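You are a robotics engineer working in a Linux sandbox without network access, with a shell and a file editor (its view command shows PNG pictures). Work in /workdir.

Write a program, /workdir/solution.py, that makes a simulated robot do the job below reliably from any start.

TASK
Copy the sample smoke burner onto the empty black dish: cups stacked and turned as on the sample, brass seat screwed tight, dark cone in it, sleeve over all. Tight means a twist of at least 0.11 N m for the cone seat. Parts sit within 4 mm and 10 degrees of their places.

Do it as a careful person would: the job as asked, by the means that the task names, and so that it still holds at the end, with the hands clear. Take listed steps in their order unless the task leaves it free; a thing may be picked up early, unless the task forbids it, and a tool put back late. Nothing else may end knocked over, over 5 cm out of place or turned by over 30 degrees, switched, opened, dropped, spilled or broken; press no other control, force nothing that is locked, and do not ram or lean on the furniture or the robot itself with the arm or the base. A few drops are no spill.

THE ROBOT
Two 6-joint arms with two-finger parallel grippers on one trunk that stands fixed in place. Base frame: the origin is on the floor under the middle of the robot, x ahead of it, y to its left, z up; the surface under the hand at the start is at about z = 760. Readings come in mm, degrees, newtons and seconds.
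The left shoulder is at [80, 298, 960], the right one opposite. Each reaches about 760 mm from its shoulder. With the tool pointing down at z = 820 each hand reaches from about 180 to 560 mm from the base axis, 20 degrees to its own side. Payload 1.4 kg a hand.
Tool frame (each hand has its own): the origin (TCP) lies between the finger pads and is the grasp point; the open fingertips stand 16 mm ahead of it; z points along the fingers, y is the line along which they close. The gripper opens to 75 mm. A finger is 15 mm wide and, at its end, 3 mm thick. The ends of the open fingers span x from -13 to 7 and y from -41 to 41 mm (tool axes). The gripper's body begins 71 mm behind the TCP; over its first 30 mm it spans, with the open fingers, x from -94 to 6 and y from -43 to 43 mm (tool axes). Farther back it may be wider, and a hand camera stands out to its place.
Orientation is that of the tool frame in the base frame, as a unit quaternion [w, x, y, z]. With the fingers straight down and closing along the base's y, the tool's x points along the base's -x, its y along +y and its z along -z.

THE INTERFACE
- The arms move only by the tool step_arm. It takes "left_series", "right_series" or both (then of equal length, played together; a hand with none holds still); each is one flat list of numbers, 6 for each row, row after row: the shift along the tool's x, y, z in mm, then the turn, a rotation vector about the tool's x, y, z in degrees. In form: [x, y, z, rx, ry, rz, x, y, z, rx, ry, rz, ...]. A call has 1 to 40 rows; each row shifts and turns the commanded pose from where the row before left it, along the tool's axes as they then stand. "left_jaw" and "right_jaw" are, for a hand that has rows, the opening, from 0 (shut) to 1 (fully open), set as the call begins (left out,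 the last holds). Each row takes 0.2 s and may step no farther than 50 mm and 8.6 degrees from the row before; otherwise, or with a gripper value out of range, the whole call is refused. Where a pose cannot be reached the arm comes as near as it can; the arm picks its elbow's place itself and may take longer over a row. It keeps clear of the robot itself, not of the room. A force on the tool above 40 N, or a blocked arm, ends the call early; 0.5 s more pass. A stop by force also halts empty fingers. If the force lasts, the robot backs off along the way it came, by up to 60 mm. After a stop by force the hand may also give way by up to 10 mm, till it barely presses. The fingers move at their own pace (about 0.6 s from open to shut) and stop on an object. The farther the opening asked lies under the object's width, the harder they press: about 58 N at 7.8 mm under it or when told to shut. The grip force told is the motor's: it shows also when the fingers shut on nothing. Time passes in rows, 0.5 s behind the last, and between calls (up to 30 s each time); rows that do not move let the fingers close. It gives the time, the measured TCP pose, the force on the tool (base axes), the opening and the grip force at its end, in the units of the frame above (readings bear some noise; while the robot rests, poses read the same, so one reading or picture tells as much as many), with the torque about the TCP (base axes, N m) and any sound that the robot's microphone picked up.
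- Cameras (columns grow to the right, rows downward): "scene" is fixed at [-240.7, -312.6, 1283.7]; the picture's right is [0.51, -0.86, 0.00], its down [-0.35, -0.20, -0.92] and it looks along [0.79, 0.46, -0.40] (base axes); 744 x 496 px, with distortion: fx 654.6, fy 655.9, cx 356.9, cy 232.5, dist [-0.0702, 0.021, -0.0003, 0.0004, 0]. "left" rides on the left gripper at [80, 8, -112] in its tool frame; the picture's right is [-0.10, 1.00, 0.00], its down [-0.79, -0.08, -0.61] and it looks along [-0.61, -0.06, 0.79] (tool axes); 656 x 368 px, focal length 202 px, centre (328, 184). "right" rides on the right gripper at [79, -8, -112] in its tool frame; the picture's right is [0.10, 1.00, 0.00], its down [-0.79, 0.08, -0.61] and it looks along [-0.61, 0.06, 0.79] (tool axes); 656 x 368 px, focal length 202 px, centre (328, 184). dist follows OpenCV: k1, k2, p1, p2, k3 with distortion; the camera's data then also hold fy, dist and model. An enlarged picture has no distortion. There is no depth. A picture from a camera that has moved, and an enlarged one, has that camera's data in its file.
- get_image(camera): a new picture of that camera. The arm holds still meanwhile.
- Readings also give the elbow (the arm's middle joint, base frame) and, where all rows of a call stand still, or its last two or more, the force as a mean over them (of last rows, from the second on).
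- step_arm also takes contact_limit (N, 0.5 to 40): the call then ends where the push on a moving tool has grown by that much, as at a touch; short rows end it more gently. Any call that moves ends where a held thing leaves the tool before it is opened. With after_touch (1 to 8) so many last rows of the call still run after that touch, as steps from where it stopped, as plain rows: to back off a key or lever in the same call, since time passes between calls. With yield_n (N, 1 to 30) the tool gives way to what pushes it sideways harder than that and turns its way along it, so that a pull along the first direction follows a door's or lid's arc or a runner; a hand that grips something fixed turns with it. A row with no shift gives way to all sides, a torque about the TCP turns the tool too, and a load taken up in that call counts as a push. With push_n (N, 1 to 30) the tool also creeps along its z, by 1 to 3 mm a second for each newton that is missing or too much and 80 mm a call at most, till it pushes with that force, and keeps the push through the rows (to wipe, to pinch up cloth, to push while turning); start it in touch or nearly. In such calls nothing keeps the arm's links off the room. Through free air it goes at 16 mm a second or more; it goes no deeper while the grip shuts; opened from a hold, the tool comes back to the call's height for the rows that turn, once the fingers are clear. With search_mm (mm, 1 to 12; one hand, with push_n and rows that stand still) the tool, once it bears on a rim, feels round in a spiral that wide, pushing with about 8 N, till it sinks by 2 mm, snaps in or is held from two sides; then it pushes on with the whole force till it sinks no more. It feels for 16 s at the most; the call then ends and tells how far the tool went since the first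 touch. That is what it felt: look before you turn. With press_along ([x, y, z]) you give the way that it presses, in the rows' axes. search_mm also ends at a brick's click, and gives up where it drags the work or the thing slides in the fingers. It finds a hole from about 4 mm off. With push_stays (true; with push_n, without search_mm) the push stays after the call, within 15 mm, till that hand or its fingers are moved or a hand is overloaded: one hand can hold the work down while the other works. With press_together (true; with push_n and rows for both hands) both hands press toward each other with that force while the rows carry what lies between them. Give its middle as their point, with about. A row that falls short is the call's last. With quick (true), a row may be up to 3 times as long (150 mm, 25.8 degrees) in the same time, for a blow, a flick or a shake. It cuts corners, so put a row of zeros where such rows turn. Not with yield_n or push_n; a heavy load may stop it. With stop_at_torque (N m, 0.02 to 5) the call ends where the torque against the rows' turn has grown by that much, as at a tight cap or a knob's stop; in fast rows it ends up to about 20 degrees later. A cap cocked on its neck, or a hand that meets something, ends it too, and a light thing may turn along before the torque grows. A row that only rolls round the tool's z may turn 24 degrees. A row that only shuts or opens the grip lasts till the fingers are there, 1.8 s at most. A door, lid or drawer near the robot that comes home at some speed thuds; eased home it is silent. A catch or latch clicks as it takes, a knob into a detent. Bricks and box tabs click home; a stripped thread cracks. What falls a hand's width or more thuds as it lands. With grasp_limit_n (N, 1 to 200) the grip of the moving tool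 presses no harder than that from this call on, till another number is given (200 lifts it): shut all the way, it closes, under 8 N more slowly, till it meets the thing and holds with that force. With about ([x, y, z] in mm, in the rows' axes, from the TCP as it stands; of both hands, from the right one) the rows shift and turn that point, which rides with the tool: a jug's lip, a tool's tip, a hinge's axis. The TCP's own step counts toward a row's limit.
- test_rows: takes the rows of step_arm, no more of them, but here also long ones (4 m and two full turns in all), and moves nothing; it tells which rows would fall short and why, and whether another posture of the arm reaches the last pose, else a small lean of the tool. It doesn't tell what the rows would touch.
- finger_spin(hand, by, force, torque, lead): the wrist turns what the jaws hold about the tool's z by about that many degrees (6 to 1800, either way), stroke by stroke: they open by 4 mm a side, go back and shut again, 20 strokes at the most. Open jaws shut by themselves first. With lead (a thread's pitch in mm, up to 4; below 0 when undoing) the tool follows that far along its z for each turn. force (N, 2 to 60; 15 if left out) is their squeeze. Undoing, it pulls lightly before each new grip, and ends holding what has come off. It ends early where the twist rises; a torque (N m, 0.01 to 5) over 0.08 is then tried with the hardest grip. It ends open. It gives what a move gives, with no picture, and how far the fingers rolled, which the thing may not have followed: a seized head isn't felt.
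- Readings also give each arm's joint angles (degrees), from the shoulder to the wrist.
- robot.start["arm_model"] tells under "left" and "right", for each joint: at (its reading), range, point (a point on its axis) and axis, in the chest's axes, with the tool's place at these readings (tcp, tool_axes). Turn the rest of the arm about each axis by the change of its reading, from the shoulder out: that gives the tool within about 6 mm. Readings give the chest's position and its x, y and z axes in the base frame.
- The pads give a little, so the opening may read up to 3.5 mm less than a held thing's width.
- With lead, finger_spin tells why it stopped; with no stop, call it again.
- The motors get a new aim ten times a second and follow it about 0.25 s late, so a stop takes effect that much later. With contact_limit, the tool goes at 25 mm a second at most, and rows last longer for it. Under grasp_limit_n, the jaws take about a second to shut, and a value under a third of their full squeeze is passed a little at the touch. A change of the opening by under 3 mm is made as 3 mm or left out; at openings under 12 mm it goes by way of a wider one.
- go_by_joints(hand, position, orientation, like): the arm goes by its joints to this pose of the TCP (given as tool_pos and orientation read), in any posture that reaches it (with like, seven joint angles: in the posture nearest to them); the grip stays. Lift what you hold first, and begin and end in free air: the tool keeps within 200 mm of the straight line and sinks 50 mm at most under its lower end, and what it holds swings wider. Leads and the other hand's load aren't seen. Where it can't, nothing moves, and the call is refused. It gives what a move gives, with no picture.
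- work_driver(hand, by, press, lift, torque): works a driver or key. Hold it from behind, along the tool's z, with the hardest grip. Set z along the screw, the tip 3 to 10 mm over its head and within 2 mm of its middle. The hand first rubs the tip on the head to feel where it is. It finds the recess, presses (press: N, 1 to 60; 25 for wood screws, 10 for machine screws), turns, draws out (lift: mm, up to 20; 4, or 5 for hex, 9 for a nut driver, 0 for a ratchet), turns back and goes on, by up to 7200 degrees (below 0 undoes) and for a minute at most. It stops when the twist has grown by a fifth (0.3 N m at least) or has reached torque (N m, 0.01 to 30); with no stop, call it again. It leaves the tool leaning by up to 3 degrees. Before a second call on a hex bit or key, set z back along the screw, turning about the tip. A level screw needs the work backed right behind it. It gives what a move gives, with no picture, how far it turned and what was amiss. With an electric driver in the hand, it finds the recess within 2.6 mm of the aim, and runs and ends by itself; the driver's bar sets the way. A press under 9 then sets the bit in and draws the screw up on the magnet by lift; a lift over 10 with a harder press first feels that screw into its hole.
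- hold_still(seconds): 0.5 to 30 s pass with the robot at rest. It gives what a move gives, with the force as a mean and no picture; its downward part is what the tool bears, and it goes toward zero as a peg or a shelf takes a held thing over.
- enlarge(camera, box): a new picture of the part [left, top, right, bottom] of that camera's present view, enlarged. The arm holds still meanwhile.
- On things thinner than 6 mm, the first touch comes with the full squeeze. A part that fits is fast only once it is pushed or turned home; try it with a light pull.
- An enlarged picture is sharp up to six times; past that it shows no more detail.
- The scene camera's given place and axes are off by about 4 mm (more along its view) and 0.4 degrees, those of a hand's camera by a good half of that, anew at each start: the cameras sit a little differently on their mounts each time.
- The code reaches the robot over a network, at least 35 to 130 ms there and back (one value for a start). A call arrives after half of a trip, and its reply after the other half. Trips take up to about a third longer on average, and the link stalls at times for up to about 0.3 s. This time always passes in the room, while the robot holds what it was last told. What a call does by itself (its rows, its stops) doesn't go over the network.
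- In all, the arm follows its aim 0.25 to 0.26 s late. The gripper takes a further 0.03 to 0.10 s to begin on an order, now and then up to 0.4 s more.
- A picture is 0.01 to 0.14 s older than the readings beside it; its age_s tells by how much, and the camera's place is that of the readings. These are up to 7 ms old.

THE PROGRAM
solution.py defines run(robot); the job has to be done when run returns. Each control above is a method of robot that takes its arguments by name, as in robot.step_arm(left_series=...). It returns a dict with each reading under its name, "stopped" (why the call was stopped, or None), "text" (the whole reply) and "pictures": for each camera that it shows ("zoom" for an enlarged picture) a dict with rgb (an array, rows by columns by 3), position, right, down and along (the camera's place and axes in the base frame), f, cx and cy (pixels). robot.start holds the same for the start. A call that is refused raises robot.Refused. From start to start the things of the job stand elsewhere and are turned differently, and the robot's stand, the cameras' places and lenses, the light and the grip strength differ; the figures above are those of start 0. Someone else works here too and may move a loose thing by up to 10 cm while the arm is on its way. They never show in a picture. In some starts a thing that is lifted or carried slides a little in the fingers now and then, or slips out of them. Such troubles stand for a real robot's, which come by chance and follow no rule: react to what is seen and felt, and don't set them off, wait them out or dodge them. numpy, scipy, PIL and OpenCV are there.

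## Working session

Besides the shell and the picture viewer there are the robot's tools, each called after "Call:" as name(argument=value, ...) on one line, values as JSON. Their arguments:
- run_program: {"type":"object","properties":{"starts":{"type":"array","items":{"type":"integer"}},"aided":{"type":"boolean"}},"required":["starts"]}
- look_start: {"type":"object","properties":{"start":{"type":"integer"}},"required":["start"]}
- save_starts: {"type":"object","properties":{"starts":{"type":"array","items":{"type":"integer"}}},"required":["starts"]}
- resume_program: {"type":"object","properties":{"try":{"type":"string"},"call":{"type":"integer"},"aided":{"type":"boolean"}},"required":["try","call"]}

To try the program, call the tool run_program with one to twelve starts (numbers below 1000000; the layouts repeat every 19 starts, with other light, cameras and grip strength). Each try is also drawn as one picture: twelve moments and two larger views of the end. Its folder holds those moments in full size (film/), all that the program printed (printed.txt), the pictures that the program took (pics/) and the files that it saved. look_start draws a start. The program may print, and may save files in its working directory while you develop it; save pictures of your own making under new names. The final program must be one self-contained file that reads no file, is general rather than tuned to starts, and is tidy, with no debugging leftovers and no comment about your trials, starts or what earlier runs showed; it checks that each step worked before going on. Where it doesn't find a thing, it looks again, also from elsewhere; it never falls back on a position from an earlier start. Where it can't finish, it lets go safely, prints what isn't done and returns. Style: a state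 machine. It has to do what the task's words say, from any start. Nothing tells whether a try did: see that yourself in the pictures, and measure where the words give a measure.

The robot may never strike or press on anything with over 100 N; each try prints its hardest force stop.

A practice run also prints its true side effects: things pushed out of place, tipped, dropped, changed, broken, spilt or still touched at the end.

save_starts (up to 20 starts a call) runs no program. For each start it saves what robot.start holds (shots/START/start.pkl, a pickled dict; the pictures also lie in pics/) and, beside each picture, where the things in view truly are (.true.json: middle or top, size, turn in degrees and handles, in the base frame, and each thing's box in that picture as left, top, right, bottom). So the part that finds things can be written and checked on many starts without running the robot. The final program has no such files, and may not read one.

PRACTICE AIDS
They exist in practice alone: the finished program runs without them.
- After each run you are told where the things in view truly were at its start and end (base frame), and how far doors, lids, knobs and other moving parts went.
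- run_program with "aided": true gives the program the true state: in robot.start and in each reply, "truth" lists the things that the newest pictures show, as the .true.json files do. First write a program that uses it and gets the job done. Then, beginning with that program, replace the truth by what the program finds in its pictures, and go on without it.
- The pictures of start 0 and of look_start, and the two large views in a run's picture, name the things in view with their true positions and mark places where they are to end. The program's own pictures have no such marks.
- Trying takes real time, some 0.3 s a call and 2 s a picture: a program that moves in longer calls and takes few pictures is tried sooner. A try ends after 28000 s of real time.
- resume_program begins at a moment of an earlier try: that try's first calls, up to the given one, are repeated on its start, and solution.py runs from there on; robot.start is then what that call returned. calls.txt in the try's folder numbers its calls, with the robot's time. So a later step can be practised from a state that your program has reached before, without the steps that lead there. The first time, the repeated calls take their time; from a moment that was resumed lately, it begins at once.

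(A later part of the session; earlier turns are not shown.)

```bash
cd /workdir && cat p6_job.py; cat devhook.py; cat build.sh
```

```text
# ---------------------------------------------------------------------------------------------------
# The job: a state machine in which each state returns the next one
# ---------------------------------------------------------------------------------------------------

MOST_SETBACKS = 16
PITCH = 0.75            # of the seat's thread
THREAD_START = 93.5     # the height at which the seat rests on the stud before it is turned
FREE_TURN = 1550.0      # so far the seat surely turns before it meets the cups
MOST_TURN = 4500.0
TIGHT = 0.15            # N m beyond the joints' friction; the job asks for 0.11
PRESS = 9.0             # N on the seat, so that the dish does not turn along
SLEEVE_ROOM = 1.2


class Job:
    def __init__(self, robot):
        self.robot = robot
        self.bench = Bench(robot)
        self.planner = Planner(self.bench)
        self.design = None  # the sample's cups from the bottom up, each with the heading of its leaf
        self.stroke = None
        self.turned, self.idle_twists, self.press, self.tight = 0.0, [], PRESS, False
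        self.setbacks, self.done = 0, False

    def run(self):
        state = self.begin
        while state is not None:
            try:
                state = state()
            except (Setback, self.robot.Refused) as setback:
                print(f"{state.__name__}: {setback}")
                self.setbacks += 1
                state = self.recover if self.setbacks <= MOST_SETBACKS else self.give_up

    # What comes next

    @property
    def holder(self):
        return next((arm for arm in self.bench.arms if arm.load), None)

    def parts_left(self):
        cups = [name for name, _ in self.design] if self.design else list(LEAVES)
        return [name for name in (*cups, "seat", "cone", "sleeve") if name not in self.bench.built]

    def target(self, name):
        """Where the part belongs, in the dish's frame."""
        if name not in LEAVES:
            return shift(z={"seat": STACK_TOP, "cone": STACK_TOP + SEAT_FLOOR, "sleeve": DISH_FLOOR}[name])
        names, headings = zip(*self.design)
        level, lowest = names.index(name), self.bench.built.get(names[0])
        turn = headings[0] - heading(self.bench.place("dish")) if lowest is None else heading(lowest)
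        return shift(z=BOSS_TOP + level * HUB_HEIGHT) @ spin(Z, 90 * round(turn / 90) + headings[level] - headings[0])

    def take_stock(self):
        if self.bench.missing():
            return self.search
        if self.design is None:
            return self.read_sample
        if self.bench.home is None:
            return self.read_dish
        if self.holder:
            return self.deliver
        if "seat" in self.bench.built and not self.tight:
            return self.screw
        return self.fetch if self.parts_left() else self.finish

    # Finding the things

    def begin(self):
        for arm in self.bench.arms:
            x, y, z = arm.pose[:3, 3]
            if z < LOOKOUT_HEIGHT - 10:
                arm.rise(LOOKOUT_HEIGHT - 40 - z, 20)
                arm.follow(arm.straight(tool_pose([min(x, 300), y, LOOKOUT_HEIGHT], 0, 10)))
            arm.open(FULL_GAP)
        return self.survey

    def survey(self):
        """Finds the things, and from the sight of them learns the errors of the arms' joints."""
        bench = self.bench
        for arm in bench.arms:
            for _ in bench.lookouts(arm):
                if arm.mount is arm.told_mount:
                    arm.find_mount()
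                known = [name for name in THINGS if name in bench.standing and name not in DETAIL]
                if bench.calibration.count(arm) == 0:
                    bench.search(arm, ["dish"])
                    known = known[1:]
                if bench.calibration.count(arm):
                    for name in known:
                        bench.sight(arm, name, slack=8.0)
                    bench.search(arm, bench.missing())
        return self.take_stock

    def search(self):
        """Looks for what is missing: where it last was, then all over the table, then where the fixed camera hints."""
        bench = self.bench
        for name in [name for name in bench.missing() if name in bench.lost]:
            for turn in (0, 40, -40):
                if name in bench.missing():
                    point = np.r_[bench.lost[name][:2, 3], TABLE]
                    bench.search(bench.go_look(point, 330, turn, 5), [name])
        for arm in bench.arms:
            for _ in bench.lookouts(arm) if bench.missing() else ():
                for tile in arm.tiles():
                    if bench.missing():
                        bench.search(arm, bench.missing(), tile)
                if not bench.missing():
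                    break
        if bench.missing():
            for arm in bench.arms:
                bench.park(arm)
            for name, point in bench.scene_hints(bench.missing()):
                if name in bench.missing():
                    bench.search(bench.go_look(point, 330), [name])
        if bench.missing():
            self.setbacks += 4
            raise Setback("cannot find the " + ", the ".join(bench.missing()))
        return self.take_stock

    def read_sample(self):
        """Reads, from several sides, at which level each of the sample's leaves sits and where it points."""
        bench, names = self.bench, list(LEAVES)
        x, y = bench.place("dish")[:2, 3]
        bench.back_row = [(x + BACK_ROW + 1000, y - 40, 1000, BACK_ROW_TOP)]
        levels = range(len(names))
        matches = np.zeros((len(levels), len(names), len(ALL_ROUND)))
        for views, (turn, tilt) in enumerate([(-40, 20), (0, 30), (30, 20), (65, 10), (0, 5), (-70, 10)], 1):
            arm = bench.go_look(bench.place("sample")[:3, 3] + [0, 0, 70], 290, turn, tilt)
            bench.confirm(arm, "sample", 6.0)
            sample = shift(*bench.place("sample")[:3, 3])
            picture = arm.view(carry(sample, np.concatenate([ring(50, z, 12)[:, 0] for z in (BOSS_TOP, STACK_TOP)])))
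            seen = inv(arm.camera) @ sample
            column = [(seen, HUB_RADIUS + 1, 0, STACK_TOP), (seen, SEAT_RADIUS + 1, STACK_TOP, SLEEVE_HEIGHT)]
            matches += [[leaf_matches(picture, name, seen @ shift(z=BOSS_TOP + level * HUB_HEIGHT), ALL_ROUND, column)
                         for name in names] for level in levels]
            (second, _), (best, order) = sorted((matches[levels, order].max(-1).sum() / views, order)
                                                for order in itertools.permutations(levels))[-2:]
            headings, leads = np.transpose([peak_direction(ALL_ROUND, row / views) for row in matches[levels, order]])
            square = np.degrees(np.angle(np.exp(4j * np.radians(headings)).sum())) / 4
            if views > 2 and best - second > 0.4 and leads.min() > 0.2 and np.abs(wrap(headings - square, 90)).max() < 20:
                self.design = [(names[index], square + 90 * round((leaf - square) / 90))
                               for index, leaf in zip(order, headings)]
                bench.put(arm, "sample", sample @ spin(Z, square))
                return self.take_stock
        self.setbacks += 4
        raise Setback("cannot make out the sample's cups")

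    def read_dish(self):
        """Reads how the dish is turned: from its square post, or from the leaves once it bears cups."""
        bench, headings = self.bench, []
        for turn in (0, 35, -35, 15, -15):
            arm = bench.go_look(bench.place("dish")[:3, 3] + [0, 0, 55], 230, turn, 25)
            bench.confirm(arm, "dish", 6.0, post=not bench.built)
            if bench.built and not bench.read_leaves(arm):
                continue
            dish = bench.place("dish")
            if any(abs(wrap(heading(dish) - earlier)) < 4 for earlier in headings):
                bench.home = dish
                return self.take_stock
            headings.append(heading(dish))
        raise Setback("cannot make out how the dish is turned")

    # Taking a part and bringing it over

    def fetch(self):
        bench, name = self.bench, self.parts_left()[0]
        handling, planned = HANDLING[name], bench.place(name)
        arm, hold = self.planner.choose_grip(name, self.target(name))
        if name == "sleeve":
            self.post_watch(arm, planned @ hold)
        else:
            bench.park(bench.other(arm))
        bench.travel(arm, shift(z=handling.hover + 30) @ planned @ hold, opening=handling.opening + 6)
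        bench.confirm(arm, name)
        moved = to_step(inv(planned) @ bench.place(name))
        if norm(moved[:2]) > 10 or abs(moved[5]) > 15:
            return self.fetch
        arm.reach(shift(z=handling.hover) @ bench.place(name) @ hold, 1.5, 10, opening=handling.opening)
        bench.confirm(arm, name, 3.0)
        place = bench.place(name)
        arm.reach(place @ hold, 0.9, 5)
        arm.shut(handling.force)
        if abs(arm.gap - handling.width) > 3.5:
            self.back_off(arm, handling.opening)
            raise Setback(f"the fingers missed the {name}")
        bench.lose(name, place)
        arm.take(name, place)
        arm.rise(25)
        self.mind_load(arm)
        return self.deliver

    def mind_load(self, arm):
        if not self.bench.check_load(arm):
            if arm.gap < HANDLING[arm.load].width - 4 or arm.load == "sleeve":
                raise Setback(f"the {arm.load} is no longer in the fingers")

    def deliver(self):
        name = self.holder.load
        if self.planner.choose_turn(self.holder, self.target(name)) is None:
            return self.set_aside
        return {"seat": self.start_seat, "cone": self.set_cone, "sleeve": self.lower_sleeve}.get(name, self.stack_cup)

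    def set_aside(self):
        """Sets the held part down where, and turned so that, a new grip can bring it to its place."""
        bench, arm = self.bench, self.holder
        name = arm.load
        spot = self.planner.choose_spot(arm, self.target(name))
        bench.park(bench.other(arm))
        bench.travel(arm, shift(z=20) @ spot @ inv(arm.held))
        self.mind_load(arm)
        arm.reach(shift(z=6) @ spot @ inv(arm.held), 1.5, 5)
        arm.nudge(shift(z=-2) @ spot @ inv(arm.held), pace=2, still=2)
        bench.put(arm, name, shift(*arm.load_pose[:2, 3], TABLE) @ spin(Z, heading(arm.load_pose)))
        self.back_off(arm, HANDLING[name].opening, HANDLING[name].hover + 30)
        return self.take_stock

    def back_off(self, arm, opening, height=30.0):
        arm.open(opening)
        arm.load = None
        arm.rise(height)

    def hover(self, arm, target, locate):
        """Brings the held part over its target, judging both in the same camera. Returns the turned target."""
        bench, target = self.bench, self.planner.choose_turn(arm, target)
        above = shift(z=HANDLING[arm.load].entry - target[2, 3]) @ target
        bench.park(bench.other(arm))
        bench.travel(arm, shift(z=12) @ bench.place("dish") @ above @ inv(arm.held))
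        for _ in range(5):
            self.mind_load(arm)
            locate()
            if bench.home is None:
                raise Setback("the dish has been moved")
            miss = to_step(inv(bench.place("dish") @ above) @ arm.load_pose)
            if norm(miss[:2]) < 1.2 and miss[2] < 4 and norm(miss[3:5]) < 1.0 and abs(miss[5]) < 1.5:
                break
            arm.reach(bench.place("dish") @ above @ inv(arm.held), 0.8, 4)
        return target

    def lower(self, arm, height):
        """Lowers the held part straight down until it is at the height or rests. Returns how far it stays above."""
        def lack():
            return (arm.load_pose - self.bench.place("dish"))[2, 3] - height

        while lack() > -1.5 and arm.bearing_down < (4.0 if lack() > 2 else 2.0):
            arm.rise(-np.clip(lack() + 3, 3, 12), 3, still=1)
        return lack()

    def lift_off(self, arm):
        """Draws the held part straight up until it is clear of the post."""
        arm.rise(TABLE + HANDLING[arm.load].entry + 8 - (arm.true_pose(arm.aim) @ arm.held)[2, 3], 5)

    # The cups

    def stack_cup(self):
        bench, arm = self.bench, self.holder
        name = arm.load
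        target = self.hover(arm, self.target(name), lambda: bench.confirm(arm, "dish", post=True))
        final = target[2, 3]
        if self.lower(arm, final) > 4:
            bench.home = None
            self.lift_off(arm)
            raise Setback(f"the {name} does not slide down the post")
        bench.built[name] = target
        self.back_off(arm, HANDLING[name].opening - 4, POST_TOP - final - 2)
        return self.check_cup

    def check_cup(self):
        bench = self.bench
        name = [name for name in bench.built if name in LEAVES][-1]
        arm = bench.closest_arm(bench.place(name)[:3, 3])
        bench.confirm(arm, "dish")
        found = bench.inspect(arm, name)
        if found is None or norm(found[:3, 3]) > 4:
            print("the cup is not seen in its place")
        return self.take_stock

    # The seat

    def start_seat(self):
        """Sets the seat on the stud and gives it a first stroke."""
        bench, arm = self.bench, self.holder
        self.hover(arm, self.target("seat"), lambda: bench.confirm(arm, "dish", post=True))
        self.lower(arm, THREAD_START)
        self.mind_load(arm)
        height = (arm.load_pose - bench.place("dish"))[2, 3]
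        if height > THREAD_START + 3:
            self.lift_off(arm)
            raise Setback("the seat does not go onto the stud")
        turn = self.planner.room_to_turn(arm)
        arm.follow(arm.circle(arm.load_aim, -turn, 0, 6), still=1)
        bench.built["seat"] = shift(z=height)
        self.turned, self.stroke, self.tight = turn, None, False
        arm.open(HANDLING["seat"].opening)
        arm.load = None
        return self.screw

    def grasp_seat(self, arm, yaw, tilt, force):
        """Takes hold of the seat on the post; if the open fingers are still around it, they swing round it."""
        bench, handling = self.bench, HANDLING["seat"]

        def hold(yaws=yaw, tilts=tilt):
            return shift(*bench.place("seat")[:3, 3]) @ grip(handling.height, yaws, tilts)

        bench.park(bench.other(arm))
        if norm((arm.pose @ shift(z=PAD) - hold() @ shift(z=PAD))[:3, 3]) < 12:
            forward_yaw = arm.azimuth(hold()[:3, 3])
            now = heading(arm.pose @ FINGERS_DOWN)
            turn = wrap(yaw - forward_yaw) - wrap(now - forward_yaw)
            lean_now = 180 - lean(arm.pose)
            shares = eased(int((abs(turn) + abs(tilt - lean_now)) / 5.2) + 2)
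            arm.follow(hold(now + turn * shares, lean_now + (tilt - lean_now) * shares), still=1)
        else:
            bench.travel(arm, shift(z=35) @ hold(), opening=handling.opening)
            bench.locate_seat(arm)
            arm.reach(hold(), 2.0, 6)
        bench.locate_seat(arm)
        arm.settle(hold(), 1.0, 3)
        arm.shut(force)
        if abs(arm.gap - handling.width) > 3:
            self.back_off(arm, handling.opening)
            raise Setback("the fingers missed the seat")
        arm.held = arm.centred(bench.place("seat"))

    def screw(self):
        """One stroke. Near the end of the thread the hand presses the dish down and feels for the twist to rise."""
        bench = self.bench
        self.stroke = self.stroke or self.planner.choose_stroke()
        arm, tilt, yaw, turn = self.stroke
        if self.turned > MOST_TURN:
            self.setbacks = MOST_SETBACKS
            raise Setback("the seat does not get tight")
        self.grasp_seat(arm, yaw, tilt, 58 if self.turned > FREE_TURN else 20)
        if bench.home is not None and bench.read_leaves(arm) and wrap(heading(bench.home) - heading(bench.place("dish"))) > 20:
            self.turned = max(self.turned, FREE_TURN + 1)
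            arm.shut(58)
        near_end, start = self.turned > FREE_TURN, heading(arm.pose @ FINGERS_DOWN)
        arm.press(self.press if near_end else 1.0)
        if near_end:
            stop = arm.play(arm.readings_for(arm.circle(arm.load_aim, -turn, 0, 5)), still=2, stop_at_torque=0.12)
        else:
            stop = arm.play(arm.readings_for(arm.circle(arm.load_aim, -turn)), still=2)
        turned = wrap(start - heading(arm.pose @ FINGERS_DOWN))
        self.turned += turned
        bench.built["seat"] = shift(z=max(STACK_TOP, bench.built["seat"][2, 3] - PITCH * turned / 360))
        if stop and near_end:
            return self.tighten
        if not stop:
            self.idle_twists.append(arm.twist)
        self.release_seat(arm)
        return self.screw

    @staticmethod
    def release_seat(arm):
        """Lets go while still bearing down a little, so that the hand does not lift the dish."""
        if arm.push > 2:
            arm.press(2.0)
        arm.open(HANDLING["seat"].opening)
        arm.press(0.0)

    def tighten(self):
        """Twists on by small steps until the twist, less the joints' friction, stays above what is asked."""
        arm = self.stroke[0]
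        idle, twists = np.median(self.idle_twists or [0.08]), []
        arm.press(self.press)
        for _ in range(12):
            arm.follow(arm.circle(arm.load_aim, -1.5), still=3)
            twists.append(arm.twist - idle)
            if len(twists) > 2 and min(twists[-2:]) > TIGHT:
                self.tight = True
                break
        slack = wrap(heading(arm.pose @ FINGERS_DOWN) - heading(arm.true_pose(arm.aim) @ FINGERS_DOWN))
        arm.follow(arm.circle(arm.load_aim, slack), still=1)
        self.release_seat(arm)
        print("twist on the seat (N m):", *(f"{twist:.2f}" for twist in twists))
        if not self.tight:
            self.press += 2 * (max(twists) > TIGHT / 2)
            return self.screw
        arm.rise(30)
        return self.check_stack

    def check_stack(self):
        bench, arm = self.bench, self.stroke[0]
        bench.confirm(arm, "dish")
        bench.locate_seat(arm)
        if bench.built["seat"][2, 3] > STACK_TOP + 2.5:
            print("the seat is not down")
        bench.built["seat"] = self.target("seat")
        return self.take_stock

    # The cone

    def set_cone(self):
        bench, arm = self.bench, self.holder
        target = self.hover(arm, self.target("cone"), lambda: bench.locate_seat(arm))
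        final = target[2, 3]
        if self.lower(arm, final) > 3:
            self.lift_off(arm)
            raise Setback("the cone does not go into the seat")
        bench.built["cone"] = target
        self.back_off(arm, HANDLING["cone"].opening, 30)
        bench.locate_seat(arm)
        found = bench.inspect(arm, "cone")
        if found is None or norm(found[:2, 3]) > 3.5 or lean(found) > 7:
            print("the cone is not seen in its place")
        return self.take_stock

    # The sleeve

    def post_watch(self, arm, start):
        """Brings the other hand's camera to where it sees both the dish and the sleeve over it."""
        bench, watcher = self.bench, self.bench.other(arm)
        dish = bench.place("dish")
        hold = inv(bench.place("sleeve")) @ start if arm.load is None else inv(arm.held)
        over = shift(*dish[:3, 3]) @ spin(Z, arm.azimuth(dish[:3, 3]) - heading(hold @ FINGERS_DOWN) + np.array([-30, 0, 30]))
        way = np.concatenate([shift(z=z) @ over @ hold for z in (0, 80, 160)] + [[start, shift(z=150) @ start]])
        pose = bench.viewpoint(watcher, dish[:3, 3] + [0, 0, 110], 340, 0, 20, arm.spheres(way, load=("sleeve", inv(hold))))
        if pose is None:
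            raise Setback("the free hand cannot get a view of the dish")
        if arm.load is None:
            bench.park(arm)
        bench.travel(watcher, pose, opening=FULL_GAP)
        bench.confirm(watcher, "dish", 6.0)

    def watch_sleeve(self, arm, slack):
        """Measures, with the other hand's camera, how the sleeve hangs in the fingers."""
        watcher = self.bench.other(arm)
        for doubt in (1, 3):
            fit, _ = self.bench.measure(watcher, "sleeve", arm.load_pose, np.array([slack, slack, slack, 2, 2, 0.1]) * doubt)
            if fit is not None:
                arm.held = inv(arm.pose) @ watcher.camera @ fit.pose
                return
        raise Setback("the sleeve is not seen in the fingers")

    def lower_sleeve(self):
        bench, arm = self.bench, self.holder
        watcher, entry = bench.other(arm), HANDLING["sleeve"].entry
        target = self.planner.choose_turn(arm, self.target("sleeve"))

        def goal(height):
            return bench.place("dish") @ shift(z=height - DISH_FLOOR) @ target @ inv(arm.held)

        bench.travel(arm, goal(entry + 12))
        bench.confirm(watcher, "dish")
        for height, room in ((entry + 6, 4), (STACK_TOP, 3), (58, 2), (36, SLEEVE_ROOM), (20, SLEEVE_ROOM), (10, SLEEVE_ROOM)):
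            for _ in range(4):
                arm.reach(goal(height), room, 8)
                self.watch_sleeve(arm, 4)
                miss = to_step(inv(goal(height) @ arm.held) @ arm.load_pose)
                if miss[2] > 6 or (norm(miss[:2]) < room and norm(miss[3:5]) < room):
                    break
            if miss[2] > 6:
                self.lift_off(arm)
                raise Setback("the sleeve does not go down")
        arm.nudge(goal(DISH_FLOOR - 3), pace=2, still=2)
        bench.built["sleeve"] = target
        self.back_off(arm, HANDLING["sleeve"].opening - 6, 50)
        bench.confirm(watcher, "dish")
        found = bench.inspect(watcher, "sleeve")
        if found is None or norm(found[:3, 3]) > 3:
            print("the sleeve is not seen in its place")
        return self.take_stock

    # Endings

    def recover(self):
        """After a setback: finds out what the hands still hold, and gets them clear."""
        bench = self.bench
        self.stroke = None
        for arm in bench.arms:
            arm.play([], still=2)
            if arm.load and (arm.gap < HANDLING[arm.load].width - 4 or not bench.check_load(arm)):
                bench.lose(arm.load, arm.load_pose)
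                arm.load = None
        return self.take_stock

    def finish(self):
        for arm in self.bench.arms:
            self.bench.park(arm)
        print("the burner is built")

    def give_up(self):
        print("not done: " + ", ".join(self.parts_left()))


def run(robot):
    Job(robot).run()


# ---- dev hooks
import pickle, time, os, traceback
np.set_printoptions(precision=1, suppress=True, linewidth=200, floatmode='fixed')
class Rec:
    def __init__(s, robot):
        s.r = robot; s.start = robot.start; s.Refused = robot.Refused; s.log = [('start', {}, s.strip(robot.start))]; s.clock = 0
    def strip(s, r):
        d = dict(r); d['pictures'] = {c: {k: v for k, v in p.items() if k != 'rgb'} for c, p in r.get('pictures', {}).items()}
        return d
    def __getattr__(s, n):
        def f(**k):
            r = getattr(s.r, n)(**k); s.log.append((n, k, s.strip(r))); s.clock = r.get('clock', s.clock)
            snd = [l for l in r['text'].split('\n') if 'sound' in l.lower() or 'heard' in l.lower() or 'out of reach' in l]
            if snd or r['stopped']: say('!!', snd, r['stopped'])
            return r
        return f
REC = [None]; LOG = []; NFIT = [0]; FITS = []
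def say(*a): LOG.append('#%d ' % (len(REC[0].log) - 1) + ' '.join(str(x) for x in a))
_print = print
def print(*a): say('>>', *a); _print('#%d' % (len(REC[0].log) - 1), *a)
_fit_outline = fit_outline; LAST = [None]
def fit_outline(pictures, outline, guesses, spread, blockers=(), tries=3):
    fit = _fit_outline(pictures, outline, guesses, spread, blockers, tries); LAST[0] = (fit, pictures)
    p = pictures[-1]; k = 656 / p.rgb.shape[1]; im = cv2.resize(p.rgb[:, :, ::-1], None, fx=k, fy=k)
    for T, c in ((guesses[0], (255, 128, 0)), (fit.pose, (0, 0, 255))):
        U = p.project(visible_pieces(outline, T, blockers)[:, 0]); U = U[p.shows(U)] if len(U) else U
        for u in U[::(4 if c[0] else 1)]: cv2.circle(im, tuple(int(((x + .5) * k - .5) * 16) for x in u), 14, c, -1, cv2.LINE_AA, 4)
    cv2.putText(im, '%.2f n%d' % (fit.support, fit.count), (5, 360), 0, .6, (0, 255, 255), 2)
    cv2.imwrite('fit_%03d.jpg' % (len(REC[0].log) - 1), im, [1, 80])
    return fit
def hook(cls, name, after):
    f = getattr(cls, name)
    def g(self, *a, **k):
        out = f(self, *a, **k); after(self, out, *a, **k); return out
    g.__name__ = name; setattr(cls, name, g)
_measure = Bench.measure
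def measure(self, arm, name, guess, spread, *a, **k):
    LAST[0] = None; out = _measure(self, arm, name, guess, spread, *a, **k)
    if LAST[0] is None: return out
    fit, pics = LAST[0]; P = arm.camera @ fit.pose; col = colour_match(pics[0], name, fit.pose)[0]
    say(arm.hand[0], name, 'OK' if out[0] else 'NO', 'sup %.2f n%d col %.2f' % (fit.support, fit.count, col), 'd', to_step(inv(guess) @ P)[[0, 1, 2, 5]], 'at', P[:3, 3], 'h %.0f lean %.1f' % (heading(P), lean(P)), 'held' if arm.load == name else '')
    FITS.append((len(REC[0].log) - 1, arm.hand, name, bool(out[0]), fit.support, col, arm.camera, fit.pose, arm.load))
    return out
Bench.measure = measure
SCANS = []
def _cand(self, out, picture, camera, name):
    SCANS.append((len(REC[0].log) - 1, name, camera)); say('cand', name, [tuple(int(v) for v in p[:2, 3]) for p in out[:4]])
hook(Bench, 'candidates', _cand)
hook(Arm, 'shut', lambda s, out, f: say(s.hand[0], 'shut', s.gap))
hook(Arm, 'settle', lambda s, out, g, *a: say(s.hand[0], 'settled', s.miss(g), 'F', s.force))
hook(Planner, 'choose_grip', lambda s, out, n, t: say('grip', n, out[0].hand, 'tilt %.0f' % (180 - lean(out[1]))))
hook(Planner, 'choose_stroke', lambda s, out: say('stroke', out[0].hand, out[1:]))
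hook(Planner, 'choose_spot', lambda s, out, *a: say('spot', out[:3, 3], heading(out)))
_nudge = Arm.nudge
hook(Job, 'lower', lambda s, out, arm, h: say('lower %.1f' % out, to_step(inv(s.bench.place('dish')) @ arm.load_pose), 'down %.1f' % arm.bearing_down))
_peak = peak_direction
def peak_direction(t, m):
    out = _peak(t, m); say('   leaf %.0f lead %.2f' % out); return out
def run(robot):
    r = REC[0] = Rec(robot); job = Job(r); t0 = time.time()
    for n in 'begin survey search read_sample read_dish fetch set_aside stack_cup check_cup start_seat screw tighten check_stack set_cone lower_sleeve recover finish give_up'.split():
        if not hasattr(job, n): continue
        def wrapped(n=n, f=getattr(job, n)):
            say('==', n, 't %.0f' % r.clock, *(['turned %.0f' % job.turned, 'idle', np.array(job.idle_twists[-1:]) * 100] if n in ('screw', 'tighten') else [])); return f()
        wrapped.__name__ = n; setattr(job, n, wrapped)
    try: job.run()
    except Exception: print(traceback.format_exc()[-700:])
    finally:
        say('design', job.design, 'models', [a.model for a in job.bench.arms], 'real %.0f s' % (time.time() - t0))
        pickle.dump(r.log, open('log.pkl', 'wb')); pickle.dump((FITS, SCANS), open('fits.pkl', 'wb')); open('trace.txt', 'w').write('\n'.join(LOG) + '\n')
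#!/bin/bash
cd /workdir; cat p1_geom.py p2_vision.py p2b_search.py p3_arm.py p4_bench.py p5_plan.py p6_job.py > solution.py
[ "$1" = dev ] && cat devhook.py >> solution.py
python3 -c "import ast;ast.parse(open('/workdir/solution.py').read())" && wc -l solution.py
```

```bash
cd /workdir && ls; ls runs; ls runs/014_start2 | head -20; cat lib.py; cat ed.py; cat tr.sh; grep -n "==\|>>" runs/014_start2/trace.txt | cut -c1-110 | head -60
```

```text
build.sh
cal.pkl
devbase.py
devhook.py
devmove.py
dv.py
e1.py
e2.py
e3.py
e3base.py
e4.py
e4base.py
e5.py
e6.py
e7.py
ed.py
fitdev.py
kin.py
lib.py
mont.py
p1_geom.py
p2_vision.py
p2b_search.py
p3_arm.py
p4_bench.py
p5_plan.py
p6_job.py
pc.py
pics
runs
shots
solution.py
start0
t0.py
t1.py
t10.py
t11.py
t12.py
t13.py
t13b.py
t14.py
t15.py
t2.py
t3.py
t4.py
t5.py
t6.py
t7.py
t8.py
t9.py
tr.sh
v
002_start12
003_start0
004_start13
005_start0
005_start13
005_start9
006_start0
007_start0
008_start0
009_start0
010_start0
011_start0
011_start1
012_start0
012_start1
013_start1
014_start0
014_start1
014_start2
calls.txt
film
film.png
fit_005.jpg
fit_007.jpg
fit_008.jpg
fit_011.jpg
fit_014.jpg
fit_016.jpg
fit_017.jpg
fit_018.jpg
fit_019.jpg
fit_020.jpg
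fit_021.jpg
fit_022.jpg
fit_023.jpg
fit_024.jpg
fit_025.jpg
fit_026.jpg
fit_027.jpg
import pickle, numpy as np
np.set_printoptions(precision=2, suppress=True, linewidth=170)
for f in ('p1_geom.py','p2_vision.py','p2b_search.py','p3_arm.py'): exec(open('/workdir/'+f).read())
def rd(r,h):
    w,x,y,z=r[h+'_orientation']; T=shift(*r[h+'_tool_pos']); T[:3,:3]=Rotation.from_quat([x,y,z,w]).as_matrix(); return T
def jac(base,q):
    T=forward(base,q); D=forward(base,q+np.eye(6)*.01)
    return np.c_[(D[:,:3,3]-T[:3,3])/np.radians(.01)/1000, Rotation.from_matrix(D[:,:3,:3]@T[:3,:3].T).as_rotvec()/np.radians(.01)].T
import json,glob
def truth(s):
    d={}
    for f in glob.glob('/workdir/shots/%d/pics/*.true.json'%s):
        j=json.load(open(f)); j=j['things'] if isinstance(j,dict) else j
        for t in j:
            if 'size' in t: d[t['name'],tuple(t['centre'])]=t
    return list(d.values())
NAMES = {'dish': 'burner dish', 'green cup': 'large leaf cup', 'teal cup': 'medium leaf cup', 'pink cup': 'small leaf cup', 'seat': 'cone seat', 'cone': 'backflow cone', 'sleeve': 'wind sleeve', 'sample': 'sample burner'}
def truepose(t):
    T = shift(*t['centre'][:2], t['foot_top_z'][0]) @ spin(Z, t['yaw'])
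    if 'cup' in t['name']: T = T @ shift(-(t['size'][0] / 2 - 11.4))
    if 'sample' in t['name']: T = T @ shift(z=26)
    return T
def trueat(s):
    T={t['name']:t for t in truth(s)}
    return {n:truepose(T[k]) for n,k in NAMES.items() if k in T}
def loadshot(png):
    d=json.load(open(png[:-4]+'.json')); d['rgb']=cv2.imread(png)[:,:,::-1].copy(); return d
def sub(f,a,b):
    s=open(f).read(); assert s.count(a)==1,(f,a,s.count(a)); open(f,'w').write(s.replace(a,b))
def block(f,a,b,new):
    s=open(f).read(); assert s.count(a)==1,(f,a,s.count(a)); i=s.index(a); j=s.index(b,i+len(a)) if b else len(s); open(f,'w').write(s[:i]+new+s[j:])
#!/bin/bash
# tr.sh RUN a b [cols] [grep -v pattern]
awk -v a=$2 -v b=$3 '{n=substr($1,2)+0; if(n>=a&&n<=b)print}' /workdir/runs/$1/trace.txt | grep -v -E "${5:-   leaf|settled| shut}" | sed -e 's/  */ /g' -e 's/\[ /[/g' | cut -c1-${4:-125}
1:#0 == begin t 0
2:#2 == survey t 2
96:#80 == search t 49
196:#191 == read_sample t 110
221:#209 >> read_sample: cannot make out the sample's cups
222:#209 == recover t 130
223:#211 == read_sample t 133
236:#220 == read_dish t 141
239:#227 == fetch t 154
249:#241 == stack_cup t 169
256:#259 == check_cup t 195
259:#261 == fetch t 195
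269:#275 == stack_cup t 210
276:#296 == check_cup t 236
279:#298 == fetch t 236
289:#308 == stack_cup t 254
296:#325 == check_cup t 280
299:#327 == fetch t 280
300:#327 >> fetch: no hand can get at the seat
301:#327 == recover t 280
302:#329 == fetch t 283
303:#329 >> fetch: no hand can get at the seat
304:#329 == recover t 283
305:#331 == fetch t 285
306:#331 >> fetch: no hand can get at the seat
307:#331 == recover t 285
308:#333 == fetch t 287
309:#333 >> fetch: no hand can get at the seat
310:#333 == recover t 287
311:#335 == fetch t 289
312:#335 >> fetch: no hand can get at the seat
313:#335 == recover t 289
314:#337 == fetch t 291
315:#337 >> fetch: no hand can get at the seat
316:#337 == recover t 291
317:#339 == fetch t 293
318:#339 >> fetch: no hand can get at the seat
319:#339 == recover t 293
320:#341 == fetch t 295
321:#341 >> fetch: no hand can get at the seat
322:#341 == recover t 295
323:#343 == fetch t 297
324:#343 >> fetch: no hand can get at the seat
325:#343 == recover t 297
326:#345 == fetch t 299
327:#345 >> fetch: no hand can get at the seat
328:#345 == recover t 299
329:#347 == fetch t 301
330:#347 >> fetch: no hand can get at the seat
331:#347 == recover t 301
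332:#349 == fetch t 304
333:#349 >> fetch: no hand can get at the seat
334:#349 == give_up t 304
335:#349 >> not done: seat, cone, sleeve
```

View /workdir/start0/pics/000_scene.png

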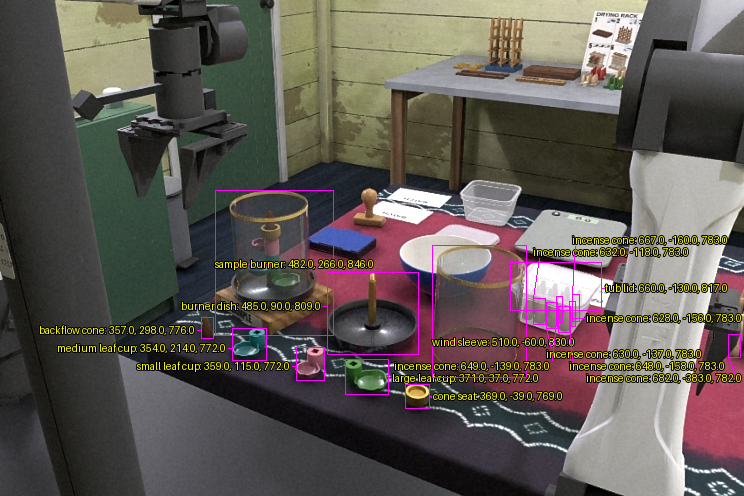

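```bash
cd /workdir; cat t12.py; ./tr.sh 014_start2 60 226 135 "   leaf|settled| shut|cand.*\[\]" | tail -75
```

```text
from lib import *
for f in ('p4_bench.py','p5_plan.py'): exec(open(f).read())
import time
class R: pass
def bench_for(s):
    r=R(); r.start=pickle.load(open('shots/%d/start.pkl'%s,'rb')); b=Bench(r); A=trueat(s)
    if 'sample' not in A: sh=r.start['pictures']['scene']; A['sample']=shift(*scan(Picture.of(sh),camera_pose(sh),'sample',SEARCH_AREA)[0][1:],786)@spin(Z,heading(A['dish']))
    for n,p in A.items(): b.put(b.arms[0],n,p)
    d=A['dish']; b.back_row=[(d[0,3]+BACK_ROW+1000,d[1,3]-40,1000,BACK_ROW_TOP)]
    return b,A
if __name__=='__main__':
  for s in range(19):
    b,A=bench_for(s); P=Planner(b); out='%2d'%s; t=time.time()
    for n,tg in (('green cup',shift(z=18)),('teal cup',shift(z=42)@spin(Z,-90)),('pink cup',shift(z=66)@spin(Z,180)),('seat',shift(z=90)),('cone',shift(z=103)),('sleeve',shift(z=5))):
        m,arm,g=P.direct(n,[b.place(n)],tg)[0]; out+=' | %s %s %3.0f t%2.0f'%(n[:4],arm.hand[0],m,180-lean(g))
        if m<0:
            try:
                arm,g=P.choose_grip(n,tg); arm.load,arm.held=n,inv(g); b.lose(n,b.place(n)); sp=P.choose_spot(arm,tg); arm.load=None; b.put(arm,n,sp)
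                m,a2,g=P.direct(n,[sp],tg)[0]; out+=' ->%s%s %.0f'%(arm.hand[0],a2.hand[0],m)
            except Setback as e: out+=' !!'+str(e); arm.load=None
        b.standing.pop(n,None); b.built[n]=tg
        if n=='seat': a,tl,y,tu=P.choose_stroke(); out+=' [%s t%d %d]'%(a.hand[0],tl,tu)
    print(out,'%.0fs'%(time.time()-t))
#114 l seat NO sup 0.24 n112 col 0.99 d [-1.9 3.1 -0.5 0.0] at [184.1 -384.9 759.5] h 0 lean 0.1 
#115 cand seat [(270, 256), (456, 190), (450, 264)]
#116 l seat NO sup 0.21 n111 col 0.64 d [-0.8 2.5 0.0 0.0] at [269.2 258.5 760.0] h 0 lean 0.2 
#117 l seat NO sup 0.27 n110 col 0.46 d [0.1 1.9 0.2 0.0] at [456.1 191.9 760.2] h 0 lean 0.2 
#118 cand seat [(454, 78), (502, -190)]
#119 l seat NO sup 0.27 n110 col 0.71 d [-0.6 0.8 0.0 0.0] at [453.4 78.8 760.0] h 0 lean 0.0 
#120 l seat NO sup 0.31 n59 col 0.43 d [-2.1 -1.7 0.1 0.0] at [499.9 -191.7 760.1] h 0 lean 0.1 
#121 cand seat [(450, 264)]
#122 l seat NO sup 0.21 n111 col 0.24 d [5.8 -0.5 0.2 -0.0] at [455.8 263.5 760.2] h -0 lean 0.1 
#126 cand seat [(482, -186)]
#127 l seat NO sup 0.91 n111 col 0.24 d [-2.0 2.2 -1.3 -0.0] at [480.0 -183.8 758.7] h -0 lean 0.1 
#128 cand seat [(236, 250)]
#129 l seat NO sup 0.25 n111 col 0.36 d [-1.3 0.4 0.0 0.0] at [234.7 250.4 760.0] h 0 lean 0.1 
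#130 cand seat [(556, 186)]
#131 l seat NO sup 0.28 n62 col 0.54 d [1.2 -1.3 0.2 0.0] at [557.2 184.7 760.2] h 0 lean 0.1 
#137 cand seat [(480, -188)]
#138 r seat NO sup 0.95 n77 col 0.09 d [-1.3 -0.2 -0.0 0.0] at [478.7 -188.2 760.0] h 0 lean 0.1 
#139 cand seat [(220, -26)]
#140 r seat NO sup 0.27 n112 col 0.11 d [1.8 -10.8 -0.2 0.0] at [221.8 -36.8 759.8] h 0 lean 0.1 
#141 cand seat [(450, 196), (554, 78), (482, -188)]
#142 r seat NO sup 0.27 n110 col 0.62 d [0.8 5.6 0.6 0.0] at [450.8 201.6 760.6] h 0 lean 0.2 
#143 r seat NO sup 0.35 n110 col 0.74 d [0.9 3.6 0.3 0.0] at [554.9 81.6 760.3] h 0 lean 0.1 
#144 cand seat [(236, -4)]
#145 r seat NO sup 0.29 n110 col 0.25 d [1.2 -0.7 0.2 0.0] at [237.2 -4.7 760.2] h 0 lean 0.1 
#146 cand seat [(450, 196)]
#147 r seat NO sup 0.30 n111 col 0.78 d [-0.3 2.4 0.4 0.0] at [449.7 198.4 760.4] h 0 lean 0.1 
#149 cand seat [(180, -440), (222, -440), (202, -460), (180, -460)]
#150 r seat NO sup 0.25 n110 col 0.70 d [1.0 3.4 -0.4 0.0] at [181.0 -436.6 759.6] h 0 lean 0.1 
#151 r seat NO sup 0.20 n111 col 0.63 d [-5.6 1.7 -0.2 0.0] at [216.4 -438.3 759.8] h 0 lean 0.2 
#153 cand seat [(556, 76)]
#154 r seat NO sup 0.30 n111 col 0.42 d [-0.6 2.8 -0.2 0.0] at [555.4 78.8 759.8] h 0 lean 0.1 
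#155 cand seat [(482, -190), (556, 76), (514, -88), (516, -72)]
#156 r seat NO sup 0.94 n111 col 0.20 d [-3.0 1.7 -0.1 0.0] at [479.0 -188.3 759.9] h 0 lean 0.3 
#157 r seat NO sup 0.24 n111 col 0.46 d [-2.0 2.3 -0.2 0.0] at [554.0 78.3 759.8] h 0 lean 0.2 
#158 cand seat [(448, 194), (556, 76)]
#159 r seat NO sup 0.30 n110 col 0.76 d [2.4 3.6 0.2 -0.0] at [450.4 197.6 760.2] h -0 lean 0.3 
#160 r seat NO sup 0.24 n110 col 0.52 d [-0.3 -1.3 0.1 0.0] at [555.7 74.7 760.1] h 0 lean 0.1 
#161 cand seat [(556, 76)]
#162 r seat NO sup 0.26 n110 col 0.51 d [0.2 -1.2 -0.1 -0.0] at [556.2 74.8 759.9] h -0 lean 0.2 
#164 cand seat [(534, -296)]
#165 r seat NO sup 0.23 n111 col 0.10 d [6.9 4.8 0.7 0.0] at [540.9 -291.2 760.7] h 0 lean 0.2 
#167 cand seat [(534, -298)]
#168 r seat NO sup 0.22 n111 col 0.10 d [7.0 8.1 0.7 0.0] at [541.0 -289.9 760.7] h 0 lean 0.3 
#169 cand seat [(448, 80), (554, 82), (484, -186), (538, -278)]
#170 r seat NO sup 0.37 n111 col 0.46 d [-5.6 -12.0 -1.6 0.0] at [442.4 68.0 758.4] h 0 lean 0.2 
#171 r seat NO sup 0.28 n111 col 0.95 d [-0.3 0.9 0.1 -0.0] at [553.7 82.9 760.1] h -0 lean 0.1 
#173 cand seat [(190, 352)]
#174 r seat NO sup 0.35 n111 col 0.63 d [-1.6 -3.7 -0.5 0.0] at [188.4 348.3 759.5] h 0 lean 0.2 
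#178 cand seat [(236, -144)]
#179 r seat NO sup 0.18 n111 col 0.49 d [0.4 4.7 0.1 -0.0] at [236.4 -139.3 760.1] h -0 lean 0.1 
#180 cand seat [(490, -6)]
#181 r seat NO sup 0.22 n112 col 0.18 d [-2.9 4.4 0.1 0.0] at [487.1 -1.6 760.1] h 0 lean 0.1 
#182 cand seat [(236, -142)]
#183 r seat NO sup 0.23 n111 col 0.43 d [1.2 7.1 0.6 0.0] at [237.2 -134.9 760.6] h 0 lean 0.1 
#184 cand seat [(446, 84), (552, 78), (514, 64), (446, 192)]
#185 r seat NO sup 0.27 n110 col 0.94 d [-1.8 1.1 0.1 0.0] at [444.2 85.1 760.1] h 0 lean 0.3 
#186 r seat NO sup 0.33 n112 col 0.97 d [0.5 -2.4 -0.2 -0.0] at [552.5 75.6 759.8] h -0 lean 0.1 
#188 cand seat [(542, 198), (424, 90), (204, 170), (204, 126)]
#190 cand seat [(484, -206), (450, 74), (556, 174)]
#191 l seat OK sup 0.69 n110 col 0.47 d [-4.4 11.5 -1.8 0.1] at [479.6 -194.5 758.2] h 0 lean 0.8 
#191 == read_sample t 110
#193 l sample OK sup 0.71 n141 col 0.50 d [-3.4 2.0 -1.0 -0.0] at [495.8 132.6 783.0] h -0 lean 0.8 
#196 l sample OK sup 0.69 n149 col 0.49 d [-0.5 -2.8 0.1 -0.0] at [495.2 129.8 784.1] h -0 lean 0.2 
#199 l sample OK sup 0.66 n142 col 0.50 d [-1.4 -3.2 1.1 -0.0] at [493.8 126.6 785.1] h -0 lean 0.5 
#202 l sample OK sup 0.68 n149 col 0.50 d [6.0 0.4 -0.6 0.0] at [499.8 127.0 783.4] h -0 lean 0.6 
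#205 l sample OK sup 0.64 n135 col 0.24 d [-0.7 2.6 -3.3 -0.0] at [499.2 129.5 780.7] h -0 lean 1.0 
#208 l sample OK sup 0.71 n139 col 0.50 d [-3.7 5.3 -2.1 -0.0] at [495.4 134.8 781.9] h -0 lean 1.0 
#209 >> read_sample: cannot make out the sample's cups
#209 == recover t 130
#211 == read_sample t 133
#213 l sample OK sup 0.68 n146 col 0.50 d [-0.9 -2.3 -1.0 -0.0] at [494.6 132.6 783.0] h -0 lean 0.7 
#216 l sample OK sup 0.67 n151 col 0.50 d [0.8 -2.7 0.3 -0.0] at [495.4 129.8 784.3] h -0 lean 0.2 
#219 l sample OK sup 0.75 n147 col 0.50 d [4.7 -3.0 -0.9 0.0] at [500.0 126.8 783.1] h -0 lean 1.0 
#220 == read_dish t 141
#224 r dish OK sup 0.93 n313 col 0.67 d [-1.6 2.2 1.5 0.6] at [440.4 -59.7 761.5] h 6 lean 0.3 
```

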